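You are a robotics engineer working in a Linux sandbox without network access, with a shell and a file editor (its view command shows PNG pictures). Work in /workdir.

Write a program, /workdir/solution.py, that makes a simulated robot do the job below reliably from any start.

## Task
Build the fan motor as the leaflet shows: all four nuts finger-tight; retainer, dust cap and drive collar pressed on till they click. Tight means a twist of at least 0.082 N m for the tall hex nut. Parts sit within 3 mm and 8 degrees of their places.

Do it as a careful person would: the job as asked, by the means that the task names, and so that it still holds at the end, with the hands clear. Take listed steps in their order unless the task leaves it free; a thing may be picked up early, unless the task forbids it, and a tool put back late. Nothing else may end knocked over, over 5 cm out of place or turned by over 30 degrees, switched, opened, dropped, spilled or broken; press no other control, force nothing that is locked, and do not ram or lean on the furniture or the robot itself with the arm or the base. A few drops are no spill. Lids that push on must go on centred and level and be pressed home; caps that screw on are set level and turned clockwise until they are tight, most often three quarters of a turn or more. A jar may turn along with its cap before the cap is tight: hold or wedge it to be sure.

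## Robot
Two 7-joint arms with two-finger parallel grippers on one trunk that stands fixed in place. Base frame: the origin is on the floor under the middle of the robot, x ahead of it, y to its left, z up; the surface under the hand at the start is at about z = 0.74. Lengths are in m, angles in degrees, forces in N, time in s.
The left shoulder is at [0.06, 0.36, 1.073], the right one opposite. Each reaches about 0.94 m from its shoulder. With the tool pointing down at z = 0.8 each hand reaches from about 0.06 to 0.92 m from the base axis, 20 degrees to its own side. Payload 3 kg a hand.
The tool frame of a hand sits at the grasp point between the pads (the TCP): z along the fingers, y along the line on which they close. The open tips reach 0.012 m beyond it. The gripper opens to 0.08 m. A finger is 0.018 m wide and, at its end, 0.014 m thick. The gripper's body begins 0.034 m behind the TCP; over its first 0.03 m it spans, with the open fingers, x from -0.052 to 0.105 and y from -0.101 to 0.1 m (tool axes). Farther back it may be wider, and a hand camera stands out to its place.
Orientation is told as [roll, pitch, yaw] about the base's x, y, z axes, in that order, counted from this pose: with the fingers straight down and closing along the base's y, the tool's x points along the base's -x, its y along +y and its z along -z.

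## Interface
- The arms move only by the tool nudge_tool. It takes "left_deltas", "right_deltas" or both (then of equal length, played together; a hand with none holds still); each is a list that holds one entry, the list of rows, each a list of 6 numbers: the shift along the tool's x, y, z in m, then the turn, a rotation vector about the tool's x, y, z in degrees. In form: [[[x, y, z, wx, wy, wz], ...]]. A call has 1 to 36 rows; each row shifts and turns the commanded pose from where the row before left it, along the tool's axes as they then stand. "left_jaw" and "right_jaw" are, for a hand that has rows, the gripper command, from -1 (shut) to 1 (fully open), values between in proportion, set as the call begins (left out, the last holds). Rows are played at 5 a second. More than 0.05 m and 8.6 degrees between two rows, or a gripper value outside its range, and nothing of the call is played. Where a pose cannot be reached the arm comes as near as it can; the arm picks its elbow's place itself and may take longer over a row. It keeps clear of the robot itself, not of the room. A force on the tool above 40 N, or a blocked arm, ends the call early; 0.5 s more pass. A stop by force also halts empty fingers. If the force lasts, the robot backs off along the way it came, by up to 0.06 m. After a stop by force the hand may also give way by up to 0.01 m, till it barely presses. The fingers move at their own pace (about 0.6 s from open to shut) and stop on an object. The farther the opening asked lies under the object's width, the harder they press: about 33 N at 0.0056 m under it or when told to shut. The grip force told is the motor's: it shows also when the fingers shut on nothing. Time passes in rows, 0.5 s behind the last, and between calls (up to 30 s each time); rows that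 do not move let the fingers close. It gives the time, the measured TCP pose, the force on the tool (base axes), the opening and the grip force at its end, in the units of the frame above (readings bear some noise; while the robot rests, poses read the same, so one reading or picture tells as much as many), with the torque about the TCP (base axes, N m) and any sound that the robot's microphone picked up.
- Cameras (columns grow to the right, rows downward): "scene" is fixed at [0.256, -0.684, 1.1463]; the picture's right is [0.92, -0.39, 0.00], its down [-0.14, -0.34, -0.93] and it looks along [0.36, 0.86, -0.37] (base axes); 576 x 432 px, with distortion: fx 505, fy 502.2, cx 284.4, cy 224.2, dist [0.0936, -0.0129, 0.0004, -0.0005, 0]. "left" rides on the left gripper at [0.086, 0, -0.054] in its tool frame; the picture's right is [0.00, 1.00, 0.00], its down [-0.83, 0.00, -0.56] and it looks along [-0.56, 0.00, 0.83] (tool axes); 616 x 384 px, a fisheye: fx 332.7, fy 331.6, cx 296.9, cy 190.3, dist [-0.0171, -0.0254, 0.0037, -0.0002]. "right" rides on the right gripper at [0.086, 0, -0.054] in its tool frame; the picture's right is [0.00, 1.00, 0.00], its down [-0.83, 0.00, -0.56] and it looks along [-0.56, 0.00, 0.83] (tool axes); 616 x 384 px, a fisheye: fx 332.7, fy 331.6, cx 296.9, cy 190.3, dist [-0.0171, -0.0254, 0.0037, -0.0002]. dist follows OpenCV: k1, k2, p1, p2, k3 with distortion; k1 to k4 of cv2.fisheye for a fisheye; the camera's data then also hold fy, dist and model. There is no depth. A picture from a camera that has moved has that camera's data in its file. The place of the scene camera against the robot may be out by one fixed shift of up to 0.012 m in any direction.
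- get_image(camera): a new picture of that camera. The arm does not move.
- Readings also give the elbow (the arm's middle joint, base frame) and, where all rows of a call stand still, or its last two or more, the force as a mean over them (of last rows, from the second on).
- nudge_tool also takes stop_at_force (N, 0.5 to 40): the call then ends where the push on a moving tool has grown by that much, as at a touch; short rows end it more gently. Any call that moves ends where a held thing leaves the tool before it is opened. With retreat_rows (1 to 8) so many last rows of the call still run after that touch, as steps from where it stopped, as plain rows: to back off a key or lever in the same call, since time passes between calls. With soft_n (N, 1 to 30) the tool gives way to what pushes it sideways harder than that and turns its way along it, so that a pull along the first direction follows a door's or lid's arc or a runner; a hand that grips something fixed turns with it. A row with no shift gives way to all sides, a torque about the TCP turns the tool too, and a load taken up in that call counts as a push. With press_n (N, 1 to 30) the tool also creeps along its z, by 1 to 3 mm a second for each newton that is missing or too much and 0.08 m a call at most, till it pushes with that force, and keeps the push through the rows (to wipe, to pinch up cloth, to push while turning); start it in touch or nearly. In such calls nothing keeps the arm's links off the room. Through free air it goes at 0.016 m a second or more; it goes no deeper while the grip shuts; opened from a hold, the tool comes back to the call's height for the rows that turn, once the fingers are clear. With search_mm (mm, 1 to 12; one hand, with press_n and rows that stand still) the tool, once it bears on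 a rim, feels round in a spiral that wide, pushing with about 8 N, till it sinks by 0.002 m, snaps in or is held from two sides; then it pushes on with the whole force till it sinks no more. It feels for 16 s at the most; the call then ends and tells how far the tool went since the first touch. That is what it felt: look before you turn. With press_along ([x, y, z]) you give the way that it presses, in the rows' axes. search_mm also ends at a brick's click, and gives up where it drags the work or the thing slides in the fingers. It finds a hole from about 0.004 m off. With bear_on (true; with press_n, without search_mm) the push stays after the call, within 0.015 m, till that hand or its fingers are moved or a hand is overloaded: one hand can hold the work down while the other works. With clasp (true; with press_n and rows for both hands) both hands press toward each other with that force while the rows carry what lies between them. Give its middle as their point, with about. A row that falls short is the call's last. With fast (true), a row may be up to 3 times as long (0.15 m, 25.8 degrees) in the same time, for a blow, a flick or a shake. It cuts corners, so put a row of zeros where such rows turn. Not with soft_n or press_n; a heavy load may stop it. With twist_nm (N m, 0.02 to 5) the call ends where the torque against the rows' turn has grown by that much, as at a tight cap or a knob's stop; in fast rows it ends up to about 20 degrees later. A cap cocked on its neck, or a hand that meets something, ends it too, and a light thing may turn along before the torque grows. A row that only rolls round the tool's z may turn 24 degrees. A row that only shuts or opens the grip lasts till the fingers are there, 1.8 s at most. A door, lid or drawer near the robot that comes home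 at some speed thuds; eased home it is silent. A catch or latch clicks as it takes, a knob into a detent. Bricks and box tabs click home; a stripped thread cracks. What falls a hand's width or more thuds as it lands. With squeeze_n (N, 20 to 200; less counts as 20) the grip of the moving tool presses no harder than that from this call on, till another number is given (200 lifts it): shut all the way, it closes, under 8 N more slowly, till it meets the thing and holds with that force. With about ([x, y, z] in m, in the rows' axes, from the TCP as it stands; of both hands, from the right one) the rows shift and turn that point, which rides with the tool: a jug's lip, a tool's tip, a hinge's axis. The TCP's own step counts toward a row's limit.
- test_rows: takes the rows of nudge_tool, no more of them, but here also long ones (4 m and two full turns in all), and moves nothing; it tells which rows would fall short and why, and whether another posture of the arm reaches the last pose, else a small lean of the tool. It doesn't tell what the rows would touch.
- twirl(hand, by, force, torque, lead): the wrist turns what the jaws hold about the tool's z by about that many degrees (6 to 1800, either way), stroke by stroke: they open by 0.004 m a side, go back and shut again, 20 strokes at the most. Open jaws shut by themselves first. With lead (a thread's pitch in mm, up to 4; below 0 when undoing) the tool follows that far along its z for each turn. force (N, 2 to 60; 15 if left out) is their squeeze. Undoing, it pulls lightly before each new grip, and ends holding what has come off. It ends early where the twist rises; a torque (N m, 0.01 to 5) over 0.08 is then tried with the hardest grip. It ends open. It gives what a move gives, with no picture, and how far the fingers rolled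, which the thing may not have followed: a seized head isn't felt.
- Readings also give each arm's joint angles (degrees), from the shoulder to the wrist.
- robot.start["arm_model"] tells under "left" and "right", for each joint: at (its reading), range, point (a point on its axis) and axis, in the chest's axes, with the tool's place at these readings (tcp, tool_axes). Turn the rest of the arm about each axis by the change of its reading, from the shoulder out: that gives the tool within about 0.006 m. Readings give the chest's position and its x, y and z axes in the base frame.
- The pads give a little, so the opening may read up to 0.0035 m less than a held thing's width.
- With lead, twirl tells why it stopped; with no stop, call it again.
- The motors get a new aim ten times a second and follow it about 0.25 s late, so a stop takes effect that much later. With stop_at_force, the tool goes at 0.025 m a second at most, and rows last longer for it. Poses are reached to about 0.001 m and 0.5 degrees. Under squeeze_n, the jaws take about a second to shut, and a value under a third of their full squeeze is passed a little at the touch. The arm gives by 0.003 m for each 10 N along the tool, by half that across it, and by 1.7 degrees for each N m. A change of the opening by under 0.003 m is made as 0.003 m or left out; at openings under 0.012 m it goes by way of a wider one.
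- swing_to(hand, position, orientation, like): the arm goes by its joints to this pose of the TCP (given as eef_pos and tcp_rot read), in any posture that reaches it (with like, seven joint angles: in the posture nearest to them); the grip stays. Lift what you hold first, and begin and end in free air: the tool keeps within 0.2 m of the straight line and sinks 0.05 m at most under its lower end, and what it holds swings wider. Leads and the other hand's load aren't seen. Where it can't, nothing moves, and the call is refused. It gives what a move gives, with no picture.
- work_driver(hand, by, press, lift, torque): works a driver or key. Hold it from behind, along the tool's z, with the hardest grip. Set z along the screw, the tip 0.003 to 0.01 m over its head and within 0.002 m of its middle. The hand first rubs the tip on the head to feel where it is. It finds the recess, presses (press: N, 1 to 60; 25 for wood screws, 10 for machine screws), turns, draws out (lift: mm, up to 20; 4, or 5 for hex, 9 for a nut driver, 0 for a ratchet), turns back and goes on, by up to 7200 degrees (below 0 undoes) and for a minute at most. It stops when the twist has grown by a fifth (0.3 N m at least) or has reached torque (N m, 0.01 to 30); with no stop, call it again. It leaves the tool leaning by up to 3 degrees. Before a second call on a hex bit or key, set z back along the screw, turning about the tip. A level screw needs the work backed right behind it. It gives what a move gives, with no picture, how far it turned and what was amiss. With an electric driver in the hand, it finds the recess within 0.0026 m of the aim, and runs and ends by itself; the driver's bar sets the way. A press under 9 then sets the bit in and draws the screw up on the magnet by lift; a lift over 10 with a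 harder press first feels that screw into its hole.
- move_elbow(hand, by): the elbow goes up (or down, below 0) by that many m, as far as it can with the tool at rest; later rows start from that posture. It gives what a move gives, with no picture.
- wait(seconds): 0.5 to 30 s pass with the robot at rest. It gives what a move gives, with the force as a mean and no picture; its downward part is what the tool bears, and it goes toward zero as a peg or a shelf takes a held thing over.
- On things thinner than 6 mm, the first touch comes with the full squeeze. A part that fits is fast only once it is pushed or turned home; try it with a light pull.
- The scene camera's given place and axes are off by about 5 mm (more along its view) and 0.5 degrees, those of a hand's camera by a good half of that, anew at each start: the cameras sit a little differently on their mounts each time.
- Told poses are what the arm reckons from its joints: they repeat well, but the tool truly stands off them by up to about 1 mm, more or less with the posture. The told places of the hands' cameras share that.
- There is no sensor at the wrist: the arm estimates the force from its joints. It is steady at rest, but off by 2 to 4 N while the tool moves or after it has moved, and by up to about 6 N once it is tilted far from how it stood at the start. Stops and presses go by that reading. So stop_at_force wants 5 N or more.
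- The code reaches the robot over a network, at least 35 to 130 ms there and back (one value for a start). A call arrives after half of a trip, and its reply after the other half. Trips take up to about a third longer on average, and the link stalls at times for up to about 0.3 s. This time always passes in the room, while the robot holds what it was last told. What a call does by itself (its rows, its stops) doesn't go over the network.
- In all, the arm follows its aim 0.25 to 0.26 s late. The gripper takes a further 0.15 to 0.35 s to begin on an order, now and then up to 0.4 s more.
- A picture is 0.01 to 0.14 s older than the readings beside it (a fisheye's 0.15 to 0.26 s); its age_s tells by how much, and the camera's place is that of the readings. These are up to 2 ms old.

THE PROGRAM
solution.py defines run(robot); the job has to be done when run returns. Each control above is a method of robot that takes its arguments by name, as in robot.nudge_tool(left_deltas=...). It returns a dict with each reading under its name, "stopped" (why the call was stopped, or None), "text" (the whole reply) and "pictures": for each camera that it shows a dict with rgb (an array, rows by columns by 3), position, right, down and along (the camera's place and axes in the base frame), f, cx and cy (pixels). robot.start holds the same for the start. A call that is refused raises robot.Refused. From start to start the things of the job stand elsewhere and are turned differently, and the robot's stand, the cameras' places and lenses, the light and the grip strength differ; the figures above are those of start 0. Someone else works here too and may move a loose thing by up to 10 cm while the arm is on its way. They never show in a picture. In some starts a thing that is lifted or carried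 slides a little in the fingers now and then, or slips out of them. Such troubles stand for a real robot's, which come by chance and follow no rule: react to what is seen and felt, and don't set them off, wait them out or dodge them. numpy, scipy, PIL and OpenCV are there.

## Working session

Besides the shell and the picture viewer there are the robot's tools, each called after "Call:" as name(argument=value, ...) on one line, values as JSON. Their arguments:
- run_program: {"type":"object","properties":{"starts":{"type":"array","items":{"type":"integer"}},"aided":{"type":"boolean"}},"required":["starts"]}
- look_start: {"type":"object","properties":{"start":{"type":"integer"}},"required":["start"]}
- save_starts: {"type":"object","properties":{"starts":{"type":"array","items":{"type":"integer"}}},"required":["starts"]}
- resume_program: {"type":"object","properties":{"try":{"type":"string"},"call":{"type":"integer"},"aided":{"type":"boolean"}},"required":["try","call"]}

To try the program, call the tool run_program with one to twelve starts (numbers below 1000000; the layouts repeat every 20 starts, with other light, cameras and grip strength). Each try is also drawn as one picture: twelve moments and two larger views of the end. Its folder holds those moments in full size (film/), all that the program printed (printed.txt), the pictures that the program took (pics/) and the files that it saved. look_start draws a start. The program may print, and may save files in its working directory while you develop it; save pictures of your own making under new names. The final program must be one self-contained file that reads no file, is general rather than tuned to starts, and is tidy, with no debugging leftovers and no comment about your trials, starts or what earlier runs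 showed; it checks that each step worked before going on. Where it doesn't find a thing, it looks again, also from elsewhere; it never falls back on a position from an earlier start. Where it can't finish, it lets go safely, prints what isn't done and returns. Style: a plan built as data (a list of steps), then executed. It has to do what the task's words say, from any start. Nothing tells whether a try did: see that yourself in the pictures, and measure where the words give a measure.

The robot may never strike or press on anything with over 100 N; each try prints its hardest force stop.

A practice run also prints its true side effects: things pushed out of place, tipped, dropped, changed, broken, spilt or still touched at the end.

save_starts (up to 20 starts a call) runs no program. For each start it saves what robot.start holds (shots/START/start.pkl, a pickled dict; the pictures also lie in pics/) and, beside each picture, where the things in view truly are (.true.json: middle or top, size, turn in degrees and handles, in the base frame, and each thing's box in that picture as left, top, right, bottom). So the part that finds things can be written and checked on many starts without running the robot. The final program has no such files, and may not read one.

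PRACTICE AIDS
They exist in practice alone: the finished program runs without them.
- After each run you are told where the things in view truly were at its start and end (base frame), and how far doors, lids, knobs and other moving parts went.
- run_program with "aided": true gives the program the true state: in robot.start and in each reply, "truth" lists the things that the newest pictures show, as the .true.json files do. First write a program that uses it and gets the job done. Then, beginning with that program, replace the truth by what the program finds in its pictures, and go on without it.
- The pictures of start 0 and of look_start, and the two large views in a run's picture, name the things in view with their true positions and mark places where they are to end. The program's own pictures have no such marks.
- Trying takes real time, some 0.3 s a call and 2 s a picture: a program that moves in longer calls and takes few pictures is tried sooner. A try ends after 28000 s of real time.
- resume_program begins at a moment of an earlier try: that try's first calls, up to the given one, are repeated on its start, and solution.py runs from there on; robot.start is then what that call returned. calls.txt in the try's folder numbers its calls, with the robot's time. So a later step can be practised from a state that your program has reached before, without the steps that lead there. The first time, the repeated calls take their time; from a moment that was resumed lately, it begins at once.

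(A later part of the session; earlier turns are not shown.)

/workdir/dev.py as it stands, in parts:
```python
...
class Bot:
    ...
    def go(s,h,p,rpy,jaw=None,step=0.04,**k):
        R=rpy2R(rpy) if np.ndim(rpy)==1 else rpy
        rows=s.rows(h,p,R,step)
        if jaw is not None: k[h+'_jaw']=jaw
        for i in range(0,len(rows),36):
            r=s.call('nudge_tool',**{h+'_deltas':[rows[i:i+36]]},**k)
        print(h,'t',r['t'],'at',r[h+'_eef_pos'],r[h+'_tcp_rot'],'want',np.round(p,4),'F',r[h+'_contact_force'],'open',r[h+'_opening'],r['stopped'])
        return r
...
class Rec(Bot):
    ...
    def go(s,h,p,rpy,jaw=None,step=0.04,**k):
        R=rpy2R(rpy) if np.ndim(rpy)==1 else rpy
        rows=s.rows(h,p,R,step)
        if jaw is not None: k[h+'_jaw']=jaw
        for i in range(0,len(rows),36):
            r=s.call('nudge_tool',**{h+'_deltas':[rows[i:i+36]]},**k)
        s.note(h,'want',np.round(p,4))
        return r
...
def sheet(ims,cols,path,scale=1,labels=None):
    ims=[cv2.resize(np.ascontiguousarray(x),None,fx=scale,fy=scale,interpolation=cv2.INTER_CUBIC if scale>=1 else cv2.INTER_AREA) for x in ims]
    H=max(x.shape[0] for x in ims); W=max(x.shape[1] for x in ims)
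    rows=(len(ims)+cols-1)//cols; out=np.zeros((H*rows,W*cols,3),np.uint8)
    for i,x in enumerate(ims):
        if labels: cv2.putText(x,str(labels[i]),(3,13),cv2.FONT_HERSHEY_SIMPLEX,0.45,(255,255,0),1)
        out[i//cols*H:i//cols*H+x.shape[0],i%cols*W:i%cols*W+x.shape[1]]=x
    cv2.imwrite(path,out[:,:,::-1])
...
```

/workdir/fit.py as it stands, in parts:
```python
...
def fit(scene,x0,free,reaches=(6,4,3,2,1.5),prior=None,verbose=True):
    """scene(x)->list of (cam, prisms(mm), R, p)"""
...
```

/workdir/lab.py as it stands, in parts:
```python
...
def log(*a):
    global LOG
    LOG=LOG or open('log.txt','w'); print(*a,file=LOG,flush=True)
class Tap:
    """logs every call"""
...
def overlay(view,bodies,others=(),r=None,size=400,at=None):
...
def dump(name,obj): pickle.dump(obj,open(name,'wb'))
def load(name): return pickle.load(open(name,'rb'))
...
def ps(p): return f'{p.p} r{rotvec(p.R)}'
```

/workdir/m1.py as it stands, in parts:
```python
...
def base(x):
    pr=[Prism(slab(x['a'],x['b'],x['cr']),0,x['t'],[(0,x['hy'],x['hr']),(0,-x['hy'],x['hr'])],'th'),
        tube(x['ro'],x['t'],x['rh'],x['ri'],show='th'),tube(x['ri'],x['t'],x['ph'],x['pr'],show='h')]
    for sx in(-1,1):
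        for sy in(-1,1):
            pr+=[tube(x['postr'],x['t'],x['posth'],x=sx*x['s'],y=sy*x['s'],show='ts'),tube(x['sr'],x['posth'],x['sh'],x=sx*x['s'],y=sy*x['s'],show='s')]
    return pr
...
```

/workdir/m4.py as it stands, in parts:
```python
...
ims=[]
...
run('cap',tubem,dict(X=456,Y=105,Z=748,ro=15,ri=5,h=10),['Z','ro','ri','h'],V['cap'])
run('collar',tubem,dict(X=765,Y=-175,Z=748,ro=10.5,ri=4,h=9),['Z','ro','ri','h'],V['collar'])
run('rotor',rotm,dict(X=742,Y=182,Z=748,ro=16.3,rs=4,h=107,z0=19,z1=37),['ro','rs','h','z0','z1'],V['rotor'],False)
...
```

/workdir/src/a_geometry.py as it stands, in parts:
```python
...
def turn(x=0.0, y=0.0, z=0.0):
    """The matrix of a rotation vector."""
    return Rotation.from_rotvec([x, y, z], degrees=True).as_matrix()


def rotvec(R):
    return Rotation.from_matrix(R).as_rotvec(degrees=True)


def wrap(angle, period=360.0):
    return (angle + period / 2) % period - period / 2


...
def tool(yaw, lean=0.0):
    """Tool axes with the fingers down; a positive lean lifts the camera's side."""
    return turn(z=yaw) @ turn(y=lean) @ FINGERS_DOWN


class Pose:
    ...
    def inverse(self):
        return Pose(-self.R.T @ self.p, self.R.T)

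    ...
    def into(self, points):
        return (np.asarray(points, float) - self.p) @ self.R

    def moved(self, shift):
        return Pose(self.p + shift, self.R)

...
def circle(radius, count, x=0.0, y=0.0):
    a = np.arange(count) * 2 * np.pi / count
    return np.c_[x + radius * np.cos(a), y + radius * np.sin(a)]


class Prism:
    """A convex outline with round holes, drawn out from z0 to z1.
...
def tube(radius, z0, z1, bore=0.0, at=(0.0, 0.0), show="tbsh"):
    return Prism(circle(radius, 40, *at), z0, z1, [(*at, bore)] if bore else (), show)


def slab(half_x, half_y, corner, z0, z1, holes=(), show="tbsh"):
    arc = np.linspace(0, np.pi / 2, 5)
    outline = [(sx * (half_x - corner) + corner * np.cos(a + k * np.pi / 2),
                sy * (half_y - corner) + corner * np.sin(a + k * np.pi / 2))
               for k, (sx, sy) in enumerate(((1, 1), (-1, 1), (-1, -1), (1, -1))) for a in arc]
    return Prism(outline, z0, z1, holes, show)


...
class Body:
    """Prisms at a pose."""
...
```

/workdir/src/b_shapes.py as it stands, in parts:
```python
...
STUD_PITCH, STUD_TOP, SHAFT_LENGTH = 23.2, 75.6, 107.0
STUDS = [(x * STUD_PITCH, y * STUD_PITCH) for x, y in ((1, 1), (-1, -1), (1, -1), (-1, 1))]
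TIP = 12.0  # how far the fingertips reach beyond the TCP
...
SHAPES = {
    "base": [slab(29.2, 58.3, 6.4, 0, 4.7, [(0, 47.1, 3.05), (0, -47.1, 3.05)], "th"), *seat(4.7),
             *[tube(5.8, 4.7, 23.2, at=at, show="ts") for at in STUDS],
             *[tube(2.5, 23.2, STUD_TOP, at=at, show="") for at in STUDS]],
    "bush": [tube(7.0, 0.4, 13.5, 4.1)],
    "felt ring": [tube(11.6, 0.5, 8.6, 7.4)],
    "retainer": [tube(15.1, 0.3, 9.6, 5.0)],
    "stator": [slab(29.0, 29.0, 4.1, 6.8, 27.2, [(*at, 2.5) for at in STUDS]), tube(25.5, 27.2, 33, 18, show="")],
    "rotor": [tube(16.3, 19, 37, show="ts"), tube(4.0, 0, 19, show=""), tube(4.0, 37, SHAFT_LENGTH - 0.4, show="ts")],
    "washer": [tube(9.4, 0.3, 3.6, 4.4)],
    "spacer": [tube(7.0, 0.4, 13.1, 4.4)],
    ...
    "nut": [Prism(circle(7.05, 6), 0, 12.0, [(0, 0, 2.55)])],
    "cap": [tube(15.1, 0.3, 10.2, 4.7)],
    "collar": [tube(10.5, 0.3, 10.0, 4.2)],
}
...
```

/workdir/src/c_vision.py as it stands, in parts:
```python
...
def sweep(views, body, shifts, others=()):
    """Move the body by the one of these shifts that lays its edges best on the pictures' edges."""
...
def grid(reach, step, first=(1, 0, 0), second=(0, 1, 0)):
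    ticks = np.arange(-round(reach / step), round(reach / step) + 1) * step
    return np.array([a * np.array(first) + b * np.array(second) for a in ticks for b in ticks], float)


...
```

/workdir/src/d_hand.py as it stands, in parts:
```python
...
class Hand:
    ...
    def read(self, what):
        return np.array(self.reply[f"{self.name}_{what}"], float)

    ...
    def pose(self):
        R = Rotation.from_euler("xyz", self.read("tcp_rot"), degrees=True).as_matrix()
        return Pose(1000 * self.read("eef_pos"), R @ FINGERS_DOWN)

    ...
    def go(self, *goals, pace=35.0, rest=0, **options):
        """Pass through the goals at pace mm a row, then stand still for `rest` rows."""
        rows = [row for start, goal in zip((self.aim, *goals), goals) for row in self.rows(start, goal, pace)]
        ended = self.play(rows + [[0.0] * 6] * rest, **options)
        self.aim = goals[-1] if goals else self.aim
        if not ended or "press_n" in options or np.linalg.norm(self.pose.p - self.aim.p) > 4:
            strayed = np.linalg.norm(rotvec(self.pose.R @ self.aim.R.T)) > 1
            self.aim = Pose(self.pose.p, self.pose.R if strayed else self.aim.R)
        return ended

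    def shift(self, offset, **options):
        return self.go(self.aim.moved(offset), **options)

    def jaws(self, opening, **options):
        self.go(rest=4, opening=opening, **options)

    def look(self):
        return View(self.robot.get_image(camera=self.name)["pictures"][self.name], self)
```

View /workdir/v/a.png

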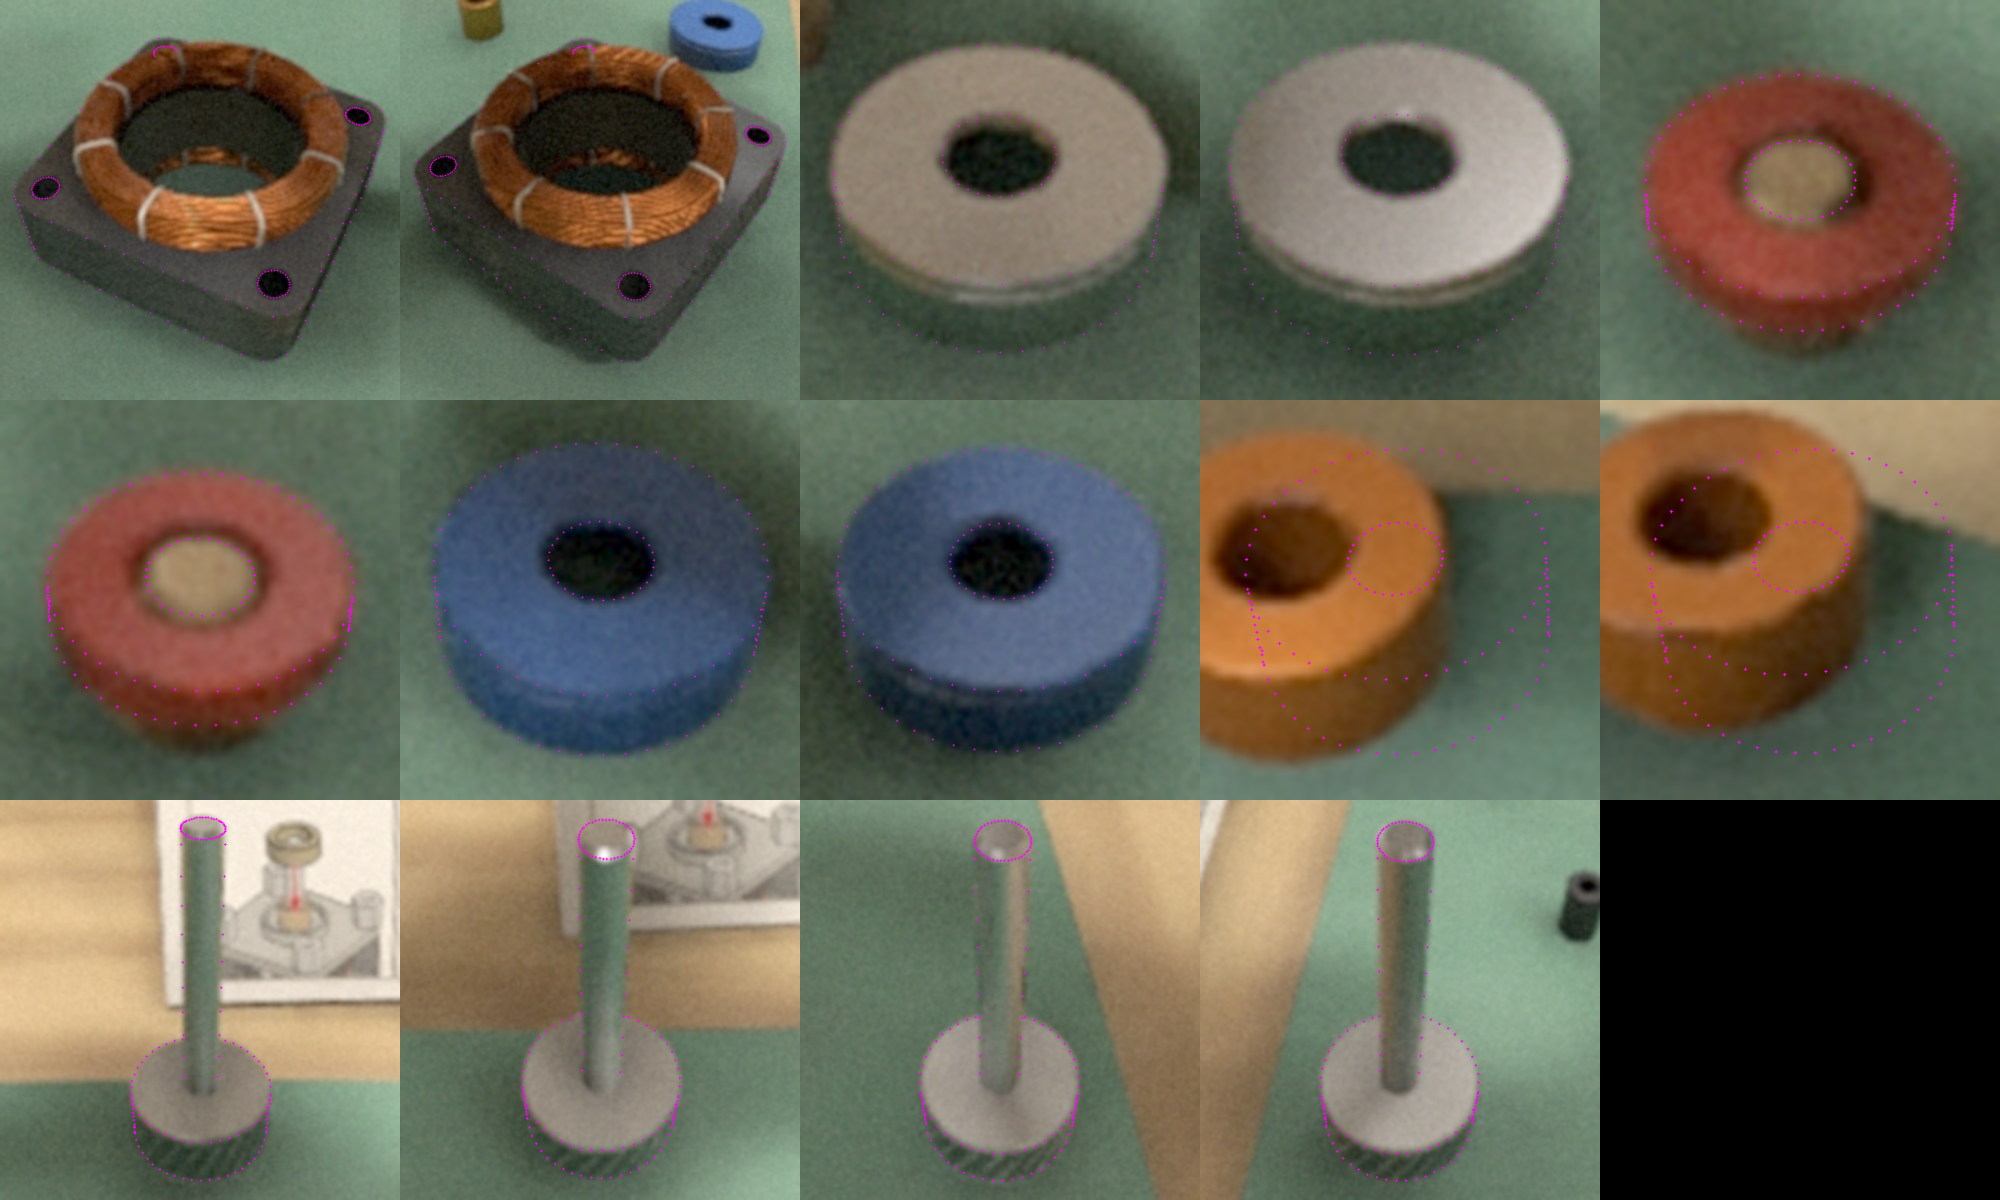

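```bash
cd /workdir; sed -i 's/^run(.stator/#&/; s/^run(.retainer/#&/; s/^run(.washer/#&/; s/^run(.cap/#&/; s/^run(.rotor/#&/; s/X=765,Y=-175,Z=748,ro=10.5/X=763,Y=-156,Z=748,ro=10.5/' m4.py; python3 m4.py
python3 - <<'EOF'
s=open('/workdir/src/b_shapes.py').read()
s=s.replace('slab(29.0, 29.0, 4.1, 6.8, 27.2, [(*at, 2.5) for at in STUDS]), tube(25.5, 27.2, 33, 18, show="")','slab(29.15, 29.15, 6.2, 8.3, 25.8, [(*at, 2.7) for at in STUDS]), tube(26, 25.8, 33.5, 17.5, show="")')
s=s.replace('tube(16.3, 19, 37, show="ts"), tube(4.0, 0, 19, show=""), tube(4.0, 37, SHAFT_LENGTH - 0.4, show="ts")','tube(16.3, 20.5, 35.7), tube(4.0, 0, 20.5, show="s"), tube(3.95, 35.7, SHAFT_LENGTH - 0.9, show="ts")')
s=s.replace('tube(15.1, 0.3, 9.6, 5.0)','tube(14.85, 0.3, 9.6, 5.05)').replace('tube(15.1, 0.3, 10.2, 4.7)','tube(14.85, 0.5, 9.6, 4.7)').replace('tube(9.4, 0.3, 3.6, 4.4)','tube(9.4, 0.3, 3.4, 4.4)').replace('tube(10.5, 0.3, 10.0, 4.2)','tube(10.5, 0.5, 9.0, 4.2)')
open('/workdir/src/b_shapes.py','w').write(s)
EOF
cat > ex.py <<'EOF'
from lab import *
PARK={'left':Pose([450,480,1000],tool(0)),'right':Pose([450,-400,1000],tool(0))}
# kind: width, tips above own foot, entry height, seated height
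P={'bush':(14,7),'felt ring':(23.2,3),'retainer':(30,4),'stator':(58.3,14),'rotor':(8,85),'washer':(19,-1),'spacer':(14,5),'sleeve':(12,9),'bell':(58.4,-1),'nut':(12.2,5),'cap':(30,4),'collar':(21,3)}
class Ex:
    def __init__(s,robot,state):
        s.robot=robot=Tap(robot); s.H={n:Hand(robot,n) for n in('left','right')}; s.ims=[]; s.lab=[]
        st=load(state); s.keep=[]
        if 'left' in st: st=dict(H=st,base={n:Pose([636.8,100.2,747.8]) for n in st},built=[])
        for n,h in s.H.items(): h.mount=st['H'][n].mount; h.told_mount=st['H'][n].told_mount
        s.base=st['base']; s.built=st['built']
    def save(s,name):
        dump(name+'.pkl',dict(H=s.H,base=s.base,built=s.built)); log('SAVED',name,s.robot.n)
    def show(s,tag,v,bodies,**k):
        s.ims.append(overlay(v,bodies,size=330,**k)); s.lab.append(tag); sheet(s.ims,6,'o.png',1,s.lab); s.keep.append((tag,v,[Body(b.prisms,b.pose) for b in bodies])); dump('views.pkl',s.keep)
    def park(s,h): h.go(Pose([*h.aim.p[:2],930],h.aim.R),PARK[h.name])
    def motor(s,h):
        pr=list(SHAPES['base'])
        for kind,at in s.built:
            for q in SHAPES[kind]:
                pr.append(Prism(q.outline+at[:2],q.z0+at[2],q.z1+at[2],[(x+at[0],y+at[1],r) for x,y,r in q.holes],q.show if kind in('stator','bell') else ''))
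        return Body(pr,s.base[h.name])
    def settle(s,h,goal,tol=0.3,tries=4):
        h.go(goal.moved(vec(z=3)),goal,rest=2,pace=20)
        for k in range(tries):
            e=goal.p-h.pose.p
            if np.hypot(*e[:2])<tol: break
            a=h.aim.moved(e*[.8,.8,0]); h.go(a.moved(vec(z=2)),a,rest=2)
        log('settle',k,goal.p-h.pose.p)
    def pick(s,h,kind,p,yaw=0,pyaw=0):
        w,tips=P[kind]; b=Body(SHAPES[kind],Pose(p,turn(z=pyaw))); R=tool(yaw)
        grasp=lambda: Pose(b.pose.p+vec(z=tips+TIP),R)
        A=grasp().moved(R@vec(-45,0,-55))
        h.go(Pose([*h.aim.p[:2],900],h.aim.R),Pose([*A.p[:2],max(900,A.p[2])],R),A,rest=3,opening=min(80,w+20)); a=h.look()
        sweep([a],b,grid(8,.7)); g=b.pose; sig=(5,5,1,.1,.1,5 if kind in('nut','stator','bell') else .01)
        fit([a],b,sig)
        if kind in('nut','stator','bell'): R=tool(yaw+wrap(b.pose.yaw-yaw,60 if kind=='nut' else 90))
        h.go(grasp().moved(vec(z=40))); s.settle(h,grasp(),tol=.4,tries=2); v=h.look()
        sc=fit([a,v],b,sig,guess=g); log('pick',kind,round(sc,2),ps(b.pose),'in hand',h.pose.into(b.pose.p))
        if abs(h.pose.into(b.pose.p)[0])>.4: s.settle(h,grasp())
        held=h.pose.inverse()*b.pose; held.p[1]=0
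        h.jaws(0); h.shift(vec(z=45),rest=3,pace=15); c=h.look()
        b.pose=h.pose*held; sc=fit([c],b,(1,1,.15,.3,1,1 if sig[5]>1 else .01),axes=h.pose.R); n=h.pose.inverse()*b.pose
        log('held',round(sc,2),held.p,'->',n.p,rotvec(n.R@held.R.T)); s.show(kind+' held',c,[b])
        s.kind=kind; s.held=n
    def eye(s,h,tag=None,held=True):
        v=h.look(); m=s.motor(h); o=[Body(SHAPES[s.kind],h.pose*s.held)] if held else []
        sc=fit([v],m,(5,5,.2,.05,.05,2),o,reaches=(6,4,3,2,1.5)); s.base[h.name]=m.pose; log('base',round(sc,2),ps(m.pose))
        if tag: s.show(tag,v,[m]+o)
        return v
    def goal(s,h,at,yaw):
        B=s.base[h.name]; R=tool(B.yaw+yaw); return Pose(B.p+turn(z=B.yaw)@np.array(at,float)-R@s.held.p,R)
    def over(s,h,xy,entry,yaw=0,high=90):
        g=s.goal(h,[*xy,high],yaw); z=max(g.p[2],h.aim.p[2],900)
        h.go(Pose([*h.aim.p[:2],z],h.aim.R),Pose([*g.p[:2],z],g.R),g,rest=3); s.eye(h)
        s.settle(h,s.goal(h,[*xy,high-5],yaw),tol=.5)
        h.go(s.goal(h,[*xy,entry+4],yaw),rest=3,pace=10); s.eye(h,s.kind+' over')
        s.settle(h,s.goal(h,[*xy,entry+1.5],yaw),tol=.25)
    def foot(s,h): return s.base[h.name].into(h.pose.out(s.held.p))
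    def down(s,h,z,force=5,pace=.7):
        ok=h.shift(vec(z=z-s.foot(h)[2]),pace=pace,stop_at_force=force); log('down',ok,'foot',s.foot(h)); return ok
    def release(s,h,at,extra=5):
        w=P[s.kind][0]; h.jaws(min(80,w+extra)); h.shift(vec(z=8),pace=4); B=s.base[h.name]
        h.go(Pose([*h.aim.p[:2],max(h.aim.p[2]+35,860)],h.aim.R),rest=3,pace=15); v=s.eye(h,held=False)
        b=Body(SHAPES[s.kind],s.base[h.name]*Pose(at)); m=s.motor(h)
        sc=fit([v],b,(.3,.3,3,1,1,.01),[m]); log('placed',s.kind,round(sc,2),ps(s.base[h.name].inverse()*b.pose)); s.show(s.kind+' placed',v,[b],others=[m],r=70)
        s.built.append((s.kind,np.array(at,float)))
EOF
cat > solution.py <<'EOF'
import sys
sys.path.insert(0,'/workdir')
from ex import *
def run(robot):
    e=Ex(robot,'/workdir/runs/007_start0/H.pkl'); L,R=e.H['left'],e.H['right']
    L.go(PARK['left'])
    e.pick(R,'bush',(531,106,748)); e.over(R,(0,0),8.5); e.down(R,2); e.release(R,(0,0,4.6)); e.save('s1')
    e.pick(R,'felt ring',(536,0,748)); e.over(R,(0,0),19); e.down(R,6); e.release(R,(0,0,8.1)); e.save('s2')
    e.park(R)
    e.pick(L,'retainer',(585,312,748)); e.over(L,(0,0),19); e.down(L,6); e.save('s3a'); e.eye(L,'ret')
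    e.down(L,4,force=25); e.eye(L,'ret2');  e.release(L,(0,0,11.6)); e.save('s3')
EOF
```

```text
collar med [0.28, 0.36, 0.24]
{'X': 762.81, 'Y': -155.66, 'Z': 748.37, 'ro': 9.94, 'ri': 4.21, 'h': 8.89}
```

Call:
run_program(starts=[0])

```text
start 0: the program ran to its end; ended at 118 s after 77 calls; force stops 0; side effects: none; picture: runs/008_start0/film.png
truly, at the start (base frame, m): bronze bush middle [0.531, 0.106, 0.755], turned -109.0 degrees; felt ring middle [0.57, 0.469, 0.752], turned 71.0 degrees; bronze bush middle [0.652, -0.132, 0.755], turned -32.0 degrees; felt ring middle [0.536, 0.0, 0.752], turned -35.0 degrees; wound stator middle [0.479, 0.18, 0.765], turned 153.0 degrees; motor rotor middle [0.742, 0.182, 0.801], turned 45.0 degrees; thrust washer middle [0.497, 0.4, 0.757], turned -90.0 degrees; shaft spacer middle [0.642, 0.199, 0.755], turned -176.0 degrees; front end bell middle [0.627, -0.05, 0.762], turned -90.0 degrees; stud sleeve middle [0.673, 0.007, 0.757], turned -103.0 degrees; stud sleeve middle [0.428, 0.006, 0.757], turned -77.0 degrees; stud sleeve middle [0.567, -0.216, 0.757], turned 98.0 degrees; stud sleeve middle [0.702, 0.105, 0.757], turned -39.0 degrees; bush retainer middle [0.585, 0.312, 0.753], turned 135.0 degrees; tall hex nut middle [0.599, -0.249, 0.754], turned -146.0 degrees; tall hex nut middle [0.533, -0.19, 0.754], turned 160.0 degrees
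truly, at the end (base frame, m): felt ring middle [0.57, 0.469, 0.752], turned 71.0 degrees; bronze bush middle [0.652, -0.132, 0.755], turned -32.0 degrees; felt ring middle [0.638, 0.098, 0.767], turned -21.0 degrees; wound stator middle [0.479, 0.18, 0.765], turned 153.0 degrees; motor rotor middle [0.742, 0.182, 0.801], turned 45.0 degrees; thrust washer middle [0.497, 0.4, 0.757], turned -90.0 degrees; shaft spacer middle [0.642, 0.199, 0.755], turned -176.0 degrees; front end bell middle [0.627, -0.05, 0.762], turned -90.0 degrees; stud sleeve middle [0.673, 0.007, 0.757], turned -103.0 degrees; stud sleeve middle [0.428, 0.006, 0.757], turned -77.0 degrees; stud sleeve middle [0.567, -0.216, 0.757], turned 98.0 degrees; stud sleeve middle [0.702, 0.105, 0.757], turned -39.0 degrees; bush retainer middle [0.638, 0.1, 0.774], turned 134.0 degrees; tall hex nut middle [0.599, -0.249, 0.754], turned -146.0 degrees; tall hex nut middle [0.533, -0.19, 0.754], turned 160.0 degrees; tall hex nut middle [0.44, -0.168, 0.754], turned 87.0 degrees
```

```bash
cd /workdir; grep -v '^ #' runs/008_start0/log.txt; grep -a 'stop_at\|opening\|jaw.: -1' runs/008_start0/log.txt | cut -c1-330
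```

```text
settle 0 [ 0.38 -0.04  0.38]
pick bush 0.72 [530.42 106.06 748.06] r[ 0.01 -0.05  0.  ] in hand [ 0.05 -0.04 17.04]
held 0.89 [ 0.05  0.   17.04] -> [ 0.19 -0.3  17.12] [ 0.01 -0.11 -0.  ]
base 0.81 [636.94 100.36 747.65] r[ 0.02  0.01 -0.08]
settle 0 [ 0.23  0.36 -0.13]
base 0.79 [636.85 100.14 748.  ] r[ 0.1   0.02 -0.13]
settle 3 [ 0.24 -0.16  0.72]
down False foot [-0.18  0.05  8.29]
base 0.82 [636.83 100.19 747.89] r[0.1  0.02 0.03]
placed bush 0.83 [-0.05  0.19  5.13] r[-0.04 -0.2   0.  ]
SAVED s1 24
settle 0 [ 0.1   0.28 -0.55]
pick felt ring 0.74 [535.68  -0.01 747.88] r[-0.    0.01 -0.  ] in hand [ 0.3   0.12 14.02]
held 0.41 [ 0.3   0.   14.02] -> [ 0.3   0.49 14.04] [0.03 0.73 0.  ]
base 0.82 [636.93 100.17 747.62] r[ 0.11  0.03 -0.02]
settle 2 [ 0.34  0.28 -0.74]
base 0.86 [637.02 100.19 747.73] r[ 0.12  0.02 -0.06]
settle 3 [-0.18  0.1   0.17]
down False foot [ 0.25  0.31 18.73]
base 0.82 [636.75 100.31 747.65] r[ 0.11  0.05 -0.01]
placed felt ring 0.49 [ 0.03 -0.06  9.31] r[ 0.06 -0.31  0.  ]
SAVED s2 49
settle 1 [-0.04 -0.39 -1.07]
pick retainer 0.67 [584.33 311.94 748.73] r[-0.01  0.   -0.  ] in hand [ 0.57 -0.56 15.07]
settle 1 [-0.07 -0.26 -0.37]
held 0.71 [ 0.07  0.   16.37] -> [ 0.47  0.19 16.54] [-0.09  0.22  0.  ]
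base 0.77 [636.89  99.76 747.91] r[0.03 0.04 0.01]
settle 1 [ 0.16 -0.33 -0.65]
base 0.75 [636.65 100.04 748.22] r[ 0.03  0.07 -0.08]
settle 1 [ 0.13  0.15 -0.94]
down False foot [-0.15 -0.54 20.94]
SAVED s3a 70
base 0.75 [636.95 100.01 748.15] r[ 0.05  0.1  -0.04]
down False foot [ 0.56  0.17 18.21]
base 0.76 [636.85 100.19 748.21] r[0.06 0.11 0.05]
base 0.78 [636.7   99.9  747.92] r[ 0.11  0.13 -0.05]
placed retainer 0.37 [-0.03 -0.03 12.15] r[ 0.5  -0.06  0.  ]
SAVED s3 77
 #7 r  [530.5, 106.1, 765.2] [0.0, 0.1, 0.0] F [1.5, -0.8, 2.2] Mz 0.03 o 12.3 33.2 {'right_jaw': -1.0} 
 #20 r  [636.9, 100.5, 773.4] [-0.1, 0.1, 0.0] F [0.7, -0.6, 0.9] Mz 0.16 o 12.3 32.9 {'stop_at_force': 5} ["stopped in row 6 (right hand): the force on the tool changed by as much as was asked; the commanded pose now lies on the row's line, as far along as the tool got"]
 #30 r  [536.0, -0.1, 761.9] [-0.1, 0.1, 0.0] F [0.1, -1.9, 2.1] Mz 0.09 o 17.1 33.2 {'right_jaw': -1.0} 
 #45 r  [637.6, 100.0, 780.5] [-0.1, 0.1, 0.0] F [2.1, -1.2, 0.0] Mz 0.12 o 17.1 32.8 {'stop_at_force': 5} ["stopped in row 8 (right hand): the force on the tool changed by as much as was asked; the commanded pose now lies on the row's line, as far along as the tool got"]
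 #59 l  [584.4, 312.2, 765.1] [0.0, 0.0, 0.0] F [0.0, 0.8, -1.2] Mz -0.1 o 28.0 33.0 {'left_jaw': -1.0} 
 #70 l  [637.0, 99.3, 785.7] [0.0, 0.0, 0.0] F [-0.6, -1.0, 1.5] Mz -0.18 o 28.0 32.9 {'stop_at_force': 5} ["stopped in row 4 (left hand): the force on the tool changed by as much as was asked; the commanded pose now lies on the row's line, as far along as the tool got"]
 #72 l  [637.9, 100.0, 782.9] [-0.1, -0.4, 0.1] F [-0.3, -1.2, 3.7] Mz -0.41 o 28.3 33.2 {'stop_at_force': 25} ["stopped in row 22 (left hand): the force on the tool changed by as much as was asked; the commanded pose now lies on the row's line, as far along as the tool got"]
```

View /workdir/runs/008_start0/o.png

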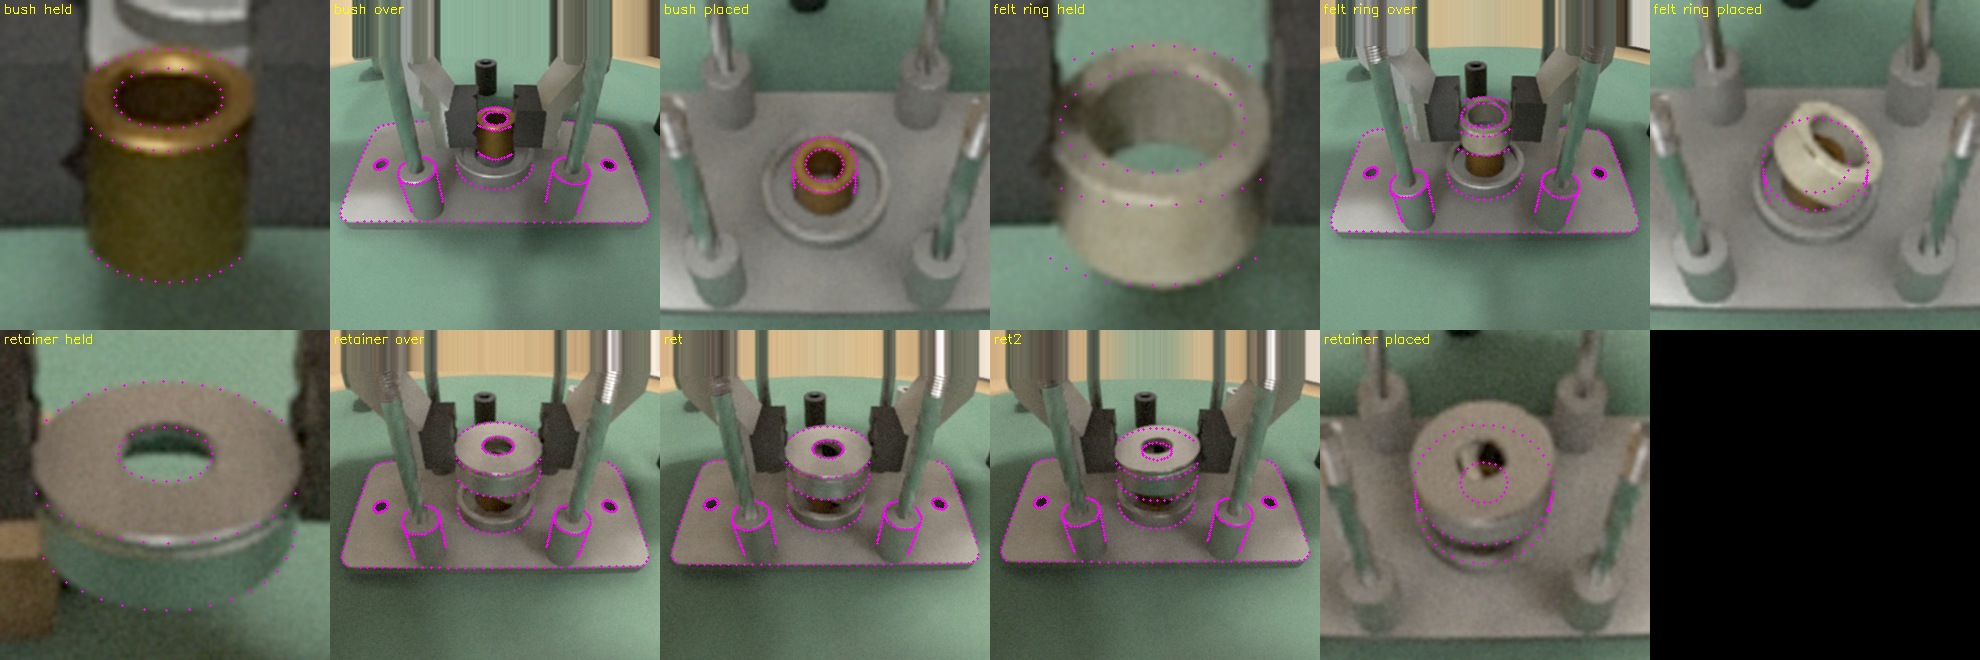

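```bash
cd /workdir; sed -i 's/tube(10.5, 0.5, 9.0, 4.2)/tube(9.95, 0.4, 9.1, 4.2)/' src/b_shapes.py
sed -i "s/'collar':(21,3)/'collar':(20,3)/; s/h.jaws(0); h.shift(vec(z=45)/h.jaws(22.6 if kind=='felt ring' else 0); h.shift(vec(z=45)/" ex.py
cat >> ex.py <<'EOF'
    def probe(s,h,xy,entry,offs,deep=3.5,yaw=0):
        for d in offs:
            t=np.array(xy)+d
            s.settle(h,s.goal(h,[*t,entry+1.5],yaw),tol=.25,tries=1); f0=s.foot(h); F0=h.read('contact_force')
            a=h.aim; h.shift(vec(z=-1.5-deep),pace=.7,rest=2); f1=s.foot(h); F=h.read('contact_force')-F0
            h.go(a.moved(vec(z=2.5)),pace=1.5,rest=2); B=s.base[h.name]; v=s.eye(h)
            b=Body(SHAPES[s.kind],h.pose*s.held); fit([v],b,(1,1,.15,.3,1,.01),axes=h.pose.R)
            log('PROBE',d,'from',f0-[*xy,0],'to',f1-[*xy,0],'F',F,'base moved',(s.base[h.name].p-B.p)[:2],'held',h.pose.into(b.pose.p))
EOF
cat > solution.py <<'EOF'
import sys
sys.path.insert(0,'/workdir')
from ex import *
def run(robot):
    e=Ex(robot,'/workdir/runs/007_start0/H.pkl'); L,R=e.H['left'],e.H['right']
    L.go(PARK['left'])
    offs=[(0,0),(0,.5),(0,-.5),(.5,0),(-.5,0),(0,1),(0,-1),(1,0),(-1,0),(0,1.6),(0,0)]
    e.pick(R,'bush',(531,106,748)); e.over(R,(0,0),8.5); e.probe(R,(0,0),8.3,offs)
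    e.settle(R,e.goal(R,[0,1.2,9.5],0)); e.save('s0')
    R.go(rest=3,press_n=10,search_mm=3); log(e.foot(R)); e.eye(R,'search')
    e.release(R,(0,0,4.6)); e.save('s1')
    e.pick(R,'felt ring',(536,0,748)); e.over(R,(0,0),19);  e.probe(R,(0,0),18.7,offs[:7],deep=2.5); e.save('s2a')
EOF
```

```text
(no output)
```

Call:
run_program(starts=[0])

```text
start 0: the program ran to its end; ended at 222 s after 140 calls; force stops 1, the hardest at 40 N; side effects: mo felt is still touched; picture: runs/009_start0/film.png
truly, at the start (base frame, m): bronze bush middle [0.531, 0.106, 0.755], turned -109.0 degrees; felt ring middle [0.57, 0.469, 0.752], turned 71.0 degrees; bronze bush middle [0.652, -0.132, 0.755], turned -32.0 degrees; felt ring middle [0.536, 0.0, 0.752], turned -35.0 degrees; wound stator middle [0.479, 0.18, 0.765], turned 153.0 degrees; motor rotor middle [0.742, 0.182, 0.801], turned 45.0 degrees; thrust washer middle [0.497, 0.4, 0.757], turned -90.0 degrees; shaft spacer middle [0.642, 0.199, 0.755], turned -176.0 degrees; front end bell middle [0.627, -0.05, 0.762], turned -90.0 degrees; stud sleeve middle [0.673, 0.007, 0.757], turned -103.0 degrees; stud sleeve middle [0.428, 0.006, 0.757], turned -77.0 degrees; stud sleeve middle [0.567, -0.216, 0.757], turned 98.0 degrees; stud sleeve middle [0.702, 0.105, 0.757], turned -39.0 degrees; bush retainer middle [0.585, 0.312, 0.753], turned 135.0 degrees; tall hex nut middle [0.599, -0.249, 0.754], turned -146.0 degrees; tall hex nut middle [0.533, -0.19, 0.754], turned 160.0 degrees
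truly, at the end (base frame, m): bronze bush middle [0.638, 0.097, 0.76], turned -114.0 degrees; felt ring middle [0.57, 0.469, 0.752], turned 70.0 degrees; bronze bush middle [0.652, -0.132, 0.755], turned -32.0 degrees; felt ring middle [0.639, 0.097, 0.774], turned -32.0 degrees; wound stator middle [0.479, 0.18, 0.765], turned 153.0 degrees; motor rotor middle [0.742, 0.182, 0.801], turned 45.0 degrees; thrust washer middle [0.497, 0.4, 0.757], turned -90.0 degrees; shaft spacer middle [0.642, 0.199, 0.755], turned -176.0 degrees; front end bell middle [0.627, -0.05, 0.762], turned -90.0 degrees; stud sleeve middle [0.673, 0.007, 0.757], turned -103.0 degrees; stud sleeve middle [0.428, 0.006, 0.757], turned -77.0 degrees; stud sleeve middle [0.567, -0.216, 0.757], turned 98.0 degrees; stud sleeve middle [0.702, 0.105, 0.757], turned -39.0 degrees; bush retainer middle [0.585, 0.312, 0.753], turned 135.0 degrees; tall hex nut middle [0.599, -0.249, 0.754], turned -146.0 degrees; tall hex nut middle [0.533, -0.19, 0.754], turned 160.0 degrees
```

```bash
cd /workdir; grep -v '^ #\|^base\|^settle' runs/009_start0/log.txt; grep -a 'press_n\|jaw.: -0.43' runs/009_start0/log.txt | cut -c1-430
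```

```text
pick bush 0.79 [530.38 105.96 747.86] r[ 0.   -0.05 -0.  ] in hand [ 0.29 -0.34 17.44]
held 0.89 [ 0.29  0.   17.44] -> [ 0.22 -0.3  17.48] [-0.01 -0.24  0.  ]
PROBE (0, 0) from [-0.06  0.45  9.53] to [0.4  0.71 9.03] F [-2.6 -1.1  8. ] base moved [ 0.06 -0.13] held [-0.09 -0.23 17.45]
PROBE (0, 0.5) from [-0.32  0.29 10.15] to [-0.29  0.28  6.15] F [ 0.1 -0.8  3.8] base moved [-0.18  0.13] held [ 0.1  -0.27 17.4 ]
PROBE (0, -0.5) from [ 0.46 -0.44 10.35] to [ 0.36 -0.15  6.15] F [-2.2  0.   4.5] base moved [0.17 0.06] held [ 0.09 -0.3  17.41]
PROBE (0.5, 0) from [ 0.39  0.11 10.68] to [0.62 0.4  8.98] F [-1.7 -1.9  7.2] base moved [-0.2  -0.07] held [ 0.05 -0.26 17.39]
PROBE (-0.5, 0) from [-0.5  -0.14  6.53] to [-0.57  0.16  6.12] F [-2.8 -3.1  8.4] base moved [0.18 0.18] held [ 0.02 -0.28 17.38]
PROBE (0, 1) from [0.54 0.69 8.54] to [0.77 0.79 8.44] F [-3.6 -3.1  8.9] base moved [-0.26 -0.16] held [-0.03 -0.26 17.4 ]
PROBE (0, -1) from [-0.03 -1.1   6.3 ] to [ 0.2  -0.67  6.  ] F [-2.5 -3.2  8.3] base moved [ 0.3  -0.72] held [ 0.07 -0.27 17.39]
PROBE (1, 0) from [0.27 0.16 8.44] to [ 0.6  -0.04  6.14] F [-3.  -1.9  7.8] base moved [0.6  0.17] held [-0.02 -0.25 17.38]
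PROBE (-1, 0) from [-0.81  0.08  7.98] to [-1.   -0.12  5.68] F [-2.6 -2.7  7. ] base moved [-0.72 -0.06] held [-0.11 -0.32 17.37]
PROBE (0, 1.6) from [-0.02  1.25  8.67] to [0.74 1.92 8.97] F [-0.2 -1.4  7.1] base moved [ 0.03 -0.02] held [-0.25 -0.31 17.33]
PROBE (0, 0) from [-0.54 -1.24  5.69] to [-0.51 -1.04  5.69] F [-4.1 -3.2  8.7] base moved [-0.37 -0.81] held [-1.02 -0.29 17.51]
SAVED s0 76
[ 2.35 -1.83  6.59]
placed bush 0.87 [ 0.   -0.07  4.12] r[-0.63 -0.35  0.  ]
SAVED s1 82
pick felt ring 0.76 [535.69   0.16 748.29] r[-0.    0.03 -0.  ] in hand [ 0.71  0.03 13.31]
held 0.85 [-0.29  0.   15.41] -> [ 0.37 -0.29 15.58] [ 0.1   0.35 -0.  ]
PROBE (0, 0) from [-0.21  0.42 20.64] to [-0.2   0.41 16.54] F [ 1.4 -0.6  3.3] base moved [ 0.06 -0.28] held [ 0.52 -0.4  15.65]
PROBE (0, 0.5) from [-0.17  0.71 20.74] to [-0.17  0.99 16.04] F [-0.1  0.6  1.9] base moved [-0.13 -0.04] held [-0.82 -0.11 15.55]
PROBE (0, -0.5) from [-0.63 -0.06 20.07] to [-0.22 -0.07 16.07] F [-1.   0.5 -1. ] base moved [ 0.02 -0.03] held [-0.86 -0.14 15.54]
PROBE (0.5, 0) from [ 0.64  0.48 20.02] to [ 0.65  0.47 16.02] F [-1.5 -1.3  0. ] base moved [0.2  0.05] held [-0.44 -0.54 15.51]
PROBE (-0.5, 0) from [-0.34 -0.09 19.45] to [-0.54 -0.   15.15] F [ 0.3 -0.6  0.7] base moved [-0.2  -0.04] held [-0.81 -0.09 15.48]
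PROBE (0, 1) from [ 0.04  1.26 19.44] to [ 0.35  1.25 15.44] F [ 0.3 -1.5 -1. ] base moved [-0.    0.11] held [-0.52 -0.47 15.55]
PROBE (0, -1) from [-0.23 -0.64 19.61] to [-0.22 -0.46 15.51] F [-1.   2.   1.5] base moved [-0.16  0.01] held [ 0.81 -0.57 15.66]
SAVED s2a 140
 #77 r  [639.1, 97.0, 771.9] [0.3, -0.3, 0.0] F [4.0, 2.9, 6.6] Mz 0.11 o 12.3 32.8 {'press_n': 10, 'search_mm': 3} ['the right tool went since the first touch: [0.0023, -0.0033, 0.0001]', 'stops so far: 1, the hardest at 40 N']
 #94 r  [535.4, 0.1, 763.7] [0.1, 0.0, 0.0] F [0.8, -2.3, 0.1] Mz 0.2 o 22.4 0.8 {'right_jaw': -0.43} ['stops so far: 1, the hardest at 40 N']
```

```bash
cd /workdir; grep -a -m1 -B1 'hardest' runs/009_start0/log.txt | cut -c1-400
python3 - <<'EOF'
s=open('/workdir/src/d_hand.py').read()
s=s.replace('''if not ended or "press_n" in options or np.linalg.norm(self.pose.p - self.aim.p) > 4:''','''if not ended or "press_n" in options or "out of reach" in self.reply["text"]:''')
open('/workdir/src/d_hand.py','w').write(s)
s=open('/workdir/ex.py').read()
s=s.replace("'bush':(14,7)","'bush':(14,8.3)").replace("sig=(5,5,1,.1,.1,","sig=(5,5,1,.05,.05,").replace("        fit([a],b,sig)\n","        fit([a],b,(5,5,.05)+sig[3:])\n").replace("22.6 if","22.3 if")
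s+='''
    def insert(s,h,xy,entry,yaw=0,deep=3.5):
        for d in [(0,0)]+[tuple(c) for c in circle(.7,6)]:
            t=np.array(xy)+d
            s.settle(h,s.goal(h,[*t,entry+1.5],yaw),tol=.25,tries=2); f0=s.foot(h); F0=h.read('contact_force')
            a=h.aim; h.shift(vec(z=entry-deep-f0[2]),pace=.7,rest=2); f1=s.foot(h); F=h.read('contact_force')-F0
            log('PECK',np.array(d),'from',f0-[*xy,0],'to',f1-[*xy,0],'F',F)
            if f1[2]<entry-deep+1.4: return True
            h.go(a,pace=1.5)
'''
open('/workdir/ex.py','w').write(s)
EOF
cat > solution.py <<'EOF'
import sys
sys.path.insert(0,'/workdir')
from ex import *
def run(robot):
    e=Ex(robot,'/workdir/runs/007_start0/H.pkl'); L,R=e.H['left'],e.H['right']
    L.go(PARK['left'])
    e.pick(R,'bush',(531,106,748)); e.over(R,(0,0),9); e.insert(R,(0,0),9); e.down(R,3);e.release(R,(0,0,4.6)); e.save('s1')
    e.pick(R,'felt ring',(536,0,748)); e.over(R,(0,0),19); e.insert(R,(0,0),18.7); e.down(R,10.5); e.release(R,(0,0,9)); e.save('s2')
    e.park(R)
    e.pick(L,'retainer',(585,312,748)); e.over(L,(0,0),19); e.insert(L,(0,0),18.7); e.down(L,6); e.save('s3a'); e.eye(L,'ret')
    for k in range(4): L.shift(vec(z=-2.5),pace=.7,rest=2); log('press',e.foot(L),L.read('contact_force'))
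    L.shift(vec(z=10),pace=1,rest=2); log('up',e.foot(L),L.read('contact_force'))
    e.release(L,(0,0,11.6)); e.save('s3')
    e.pick(L,'stator',(479,180,748),yaw=-27,pyaw=-27); e.over(L,(0,0),75.6-8.3,high=85); e.insert(L,(0,0),75.6-8.3,deep=4.5); e.save('s4a'); e.down(L,12,pace=2); e.release(L,(0,0,14.9)); e.save('s4')
    e.pick(L,'rotor',(742,182,748)); e.over(L,(0,0),50,high=85); e.down(L,23,pace=2); e.insert(L,(0,0),21.3); e.insert(L,(0,0),18.6);e.down(L,2,pace=1); e.release(L,(0,0,4.6),extra=12); e.save('s5')
EOF
```

```text
 #67 r  [636.3, 100.7, 774.2] [0.2, 0.0, 0.1] F [-0.4, -2.5, 9.2] Mz 0.03 o 12.3 32.6  
 #68 r  [636.7, 98.5, 771.4] [0.0, 0.1, 0.0] F [1.4, -1.2, 2.5] Mz 0.07 o 12.3 33.0  ['stops so far: 1, the hardest at 40 N', 'stopped in row 4 (right hand): the force on the tool passed its limit at 40 N (the readings are from after the stop); the commanded pose is now the measured one']
```

Call:
run_program(starts=[0])

```text
start 0: the program ran to its end; ended at 231 s after 148 calls; force stops 0; side effects: none; picture: runs/010_start0/film.png
truly, at the start (base frame, m): bronze bush middle [0.531, 0.106, 0.755], turned -109.0 degrees; felt ring middle [0.57, 0.469, 0.752], turned 71.0 degrees; bronze bush middle [0.652, -0.132, 0.755], turned -32.0 degrees; felt ring middle [0.536, 0.0, 0.752], turned -35.0 degrees; wound stator middle [0.479, 0.18, 0.765], turned 153.0 degrees; motor rotor middle [0.742, 0.182, 0.801], turned 45.0 degrees; thrust washer middle [0.497, 0.4, 0.757], turned -90.0 degrees; shaft spacer middle [0.642, 0.199, 0.755], turned -176.0 degrees; front end bell middle [0.627, -0.05, 0.762], turned -90.0 degrees; stud sleeve middle [0.673, 0.007, 0.757], turned -103.0 degrees; stud sleeve middle [0.428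, 0.006, 0.757], turned -77.0 degrees; stud sleeve middle [0.567, -0.216, 0.757], turned 98.0 degrees; stud sleeve middle [0.702, 0.105, 0.757], turned -39.0 degrees; bush retainer middle [0.585, 0.312, 0.753], turned 135.0 degrees; tall hex nut middle [0.599, -0.249, 0.754], turned -146.0 degrees; tall hex nut middle [0.533, -0.19, 0.754], turned 160.0 degrees
truly, at the end (base frame, m): felt ring middle [0.57, 0.469, 0.752], turned 71.0 degrees; bronze bush middle [0.652, -0.132, 0.755], turned -32.0 degrees; wound stator middle [0.638, 0.101, 0.781], turned 180.0 degrees; motor rotor middle [0.638, 0.1, 0.806], turned 44.0 degrees; thrust washer middle [0.497, 0.4, 0.757], turned -90.0 degrees; shaft spacer middle [0.642, 0.199, 0.755], turned -176.0 degrees; front end bell middle [0.627, -0.05, 0.762], turned -90.0 degrees; stud sleeve middle [0.673, 0.007, 0.757], turned -103.0 degrees; stud sleeve middle [0.428, 0.006, 0.757], turned -77.0 degrees; stud sleeve middle [0.567, -0.216, 0.757], turned 98.0 degrees; stud sleeve middle [0.702, 0.105, 0.757], turned -39.0 degrees; tall hex nut middle [0.599, -0.249, 0.754], turned -146.0 degrees; tall hex nut middle [0.533, -0.19, 0.754], turned 160.0 degrees; tall hex nut middle [0.44, -0.168, 0.754], turned 87.0 degrees; tall hex nut middle [0.731, 0.048, 0.754], turned 9.0 degrees; dust cap middle [0.456, 0.102, 0.753], turned -107.0 degrees
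```

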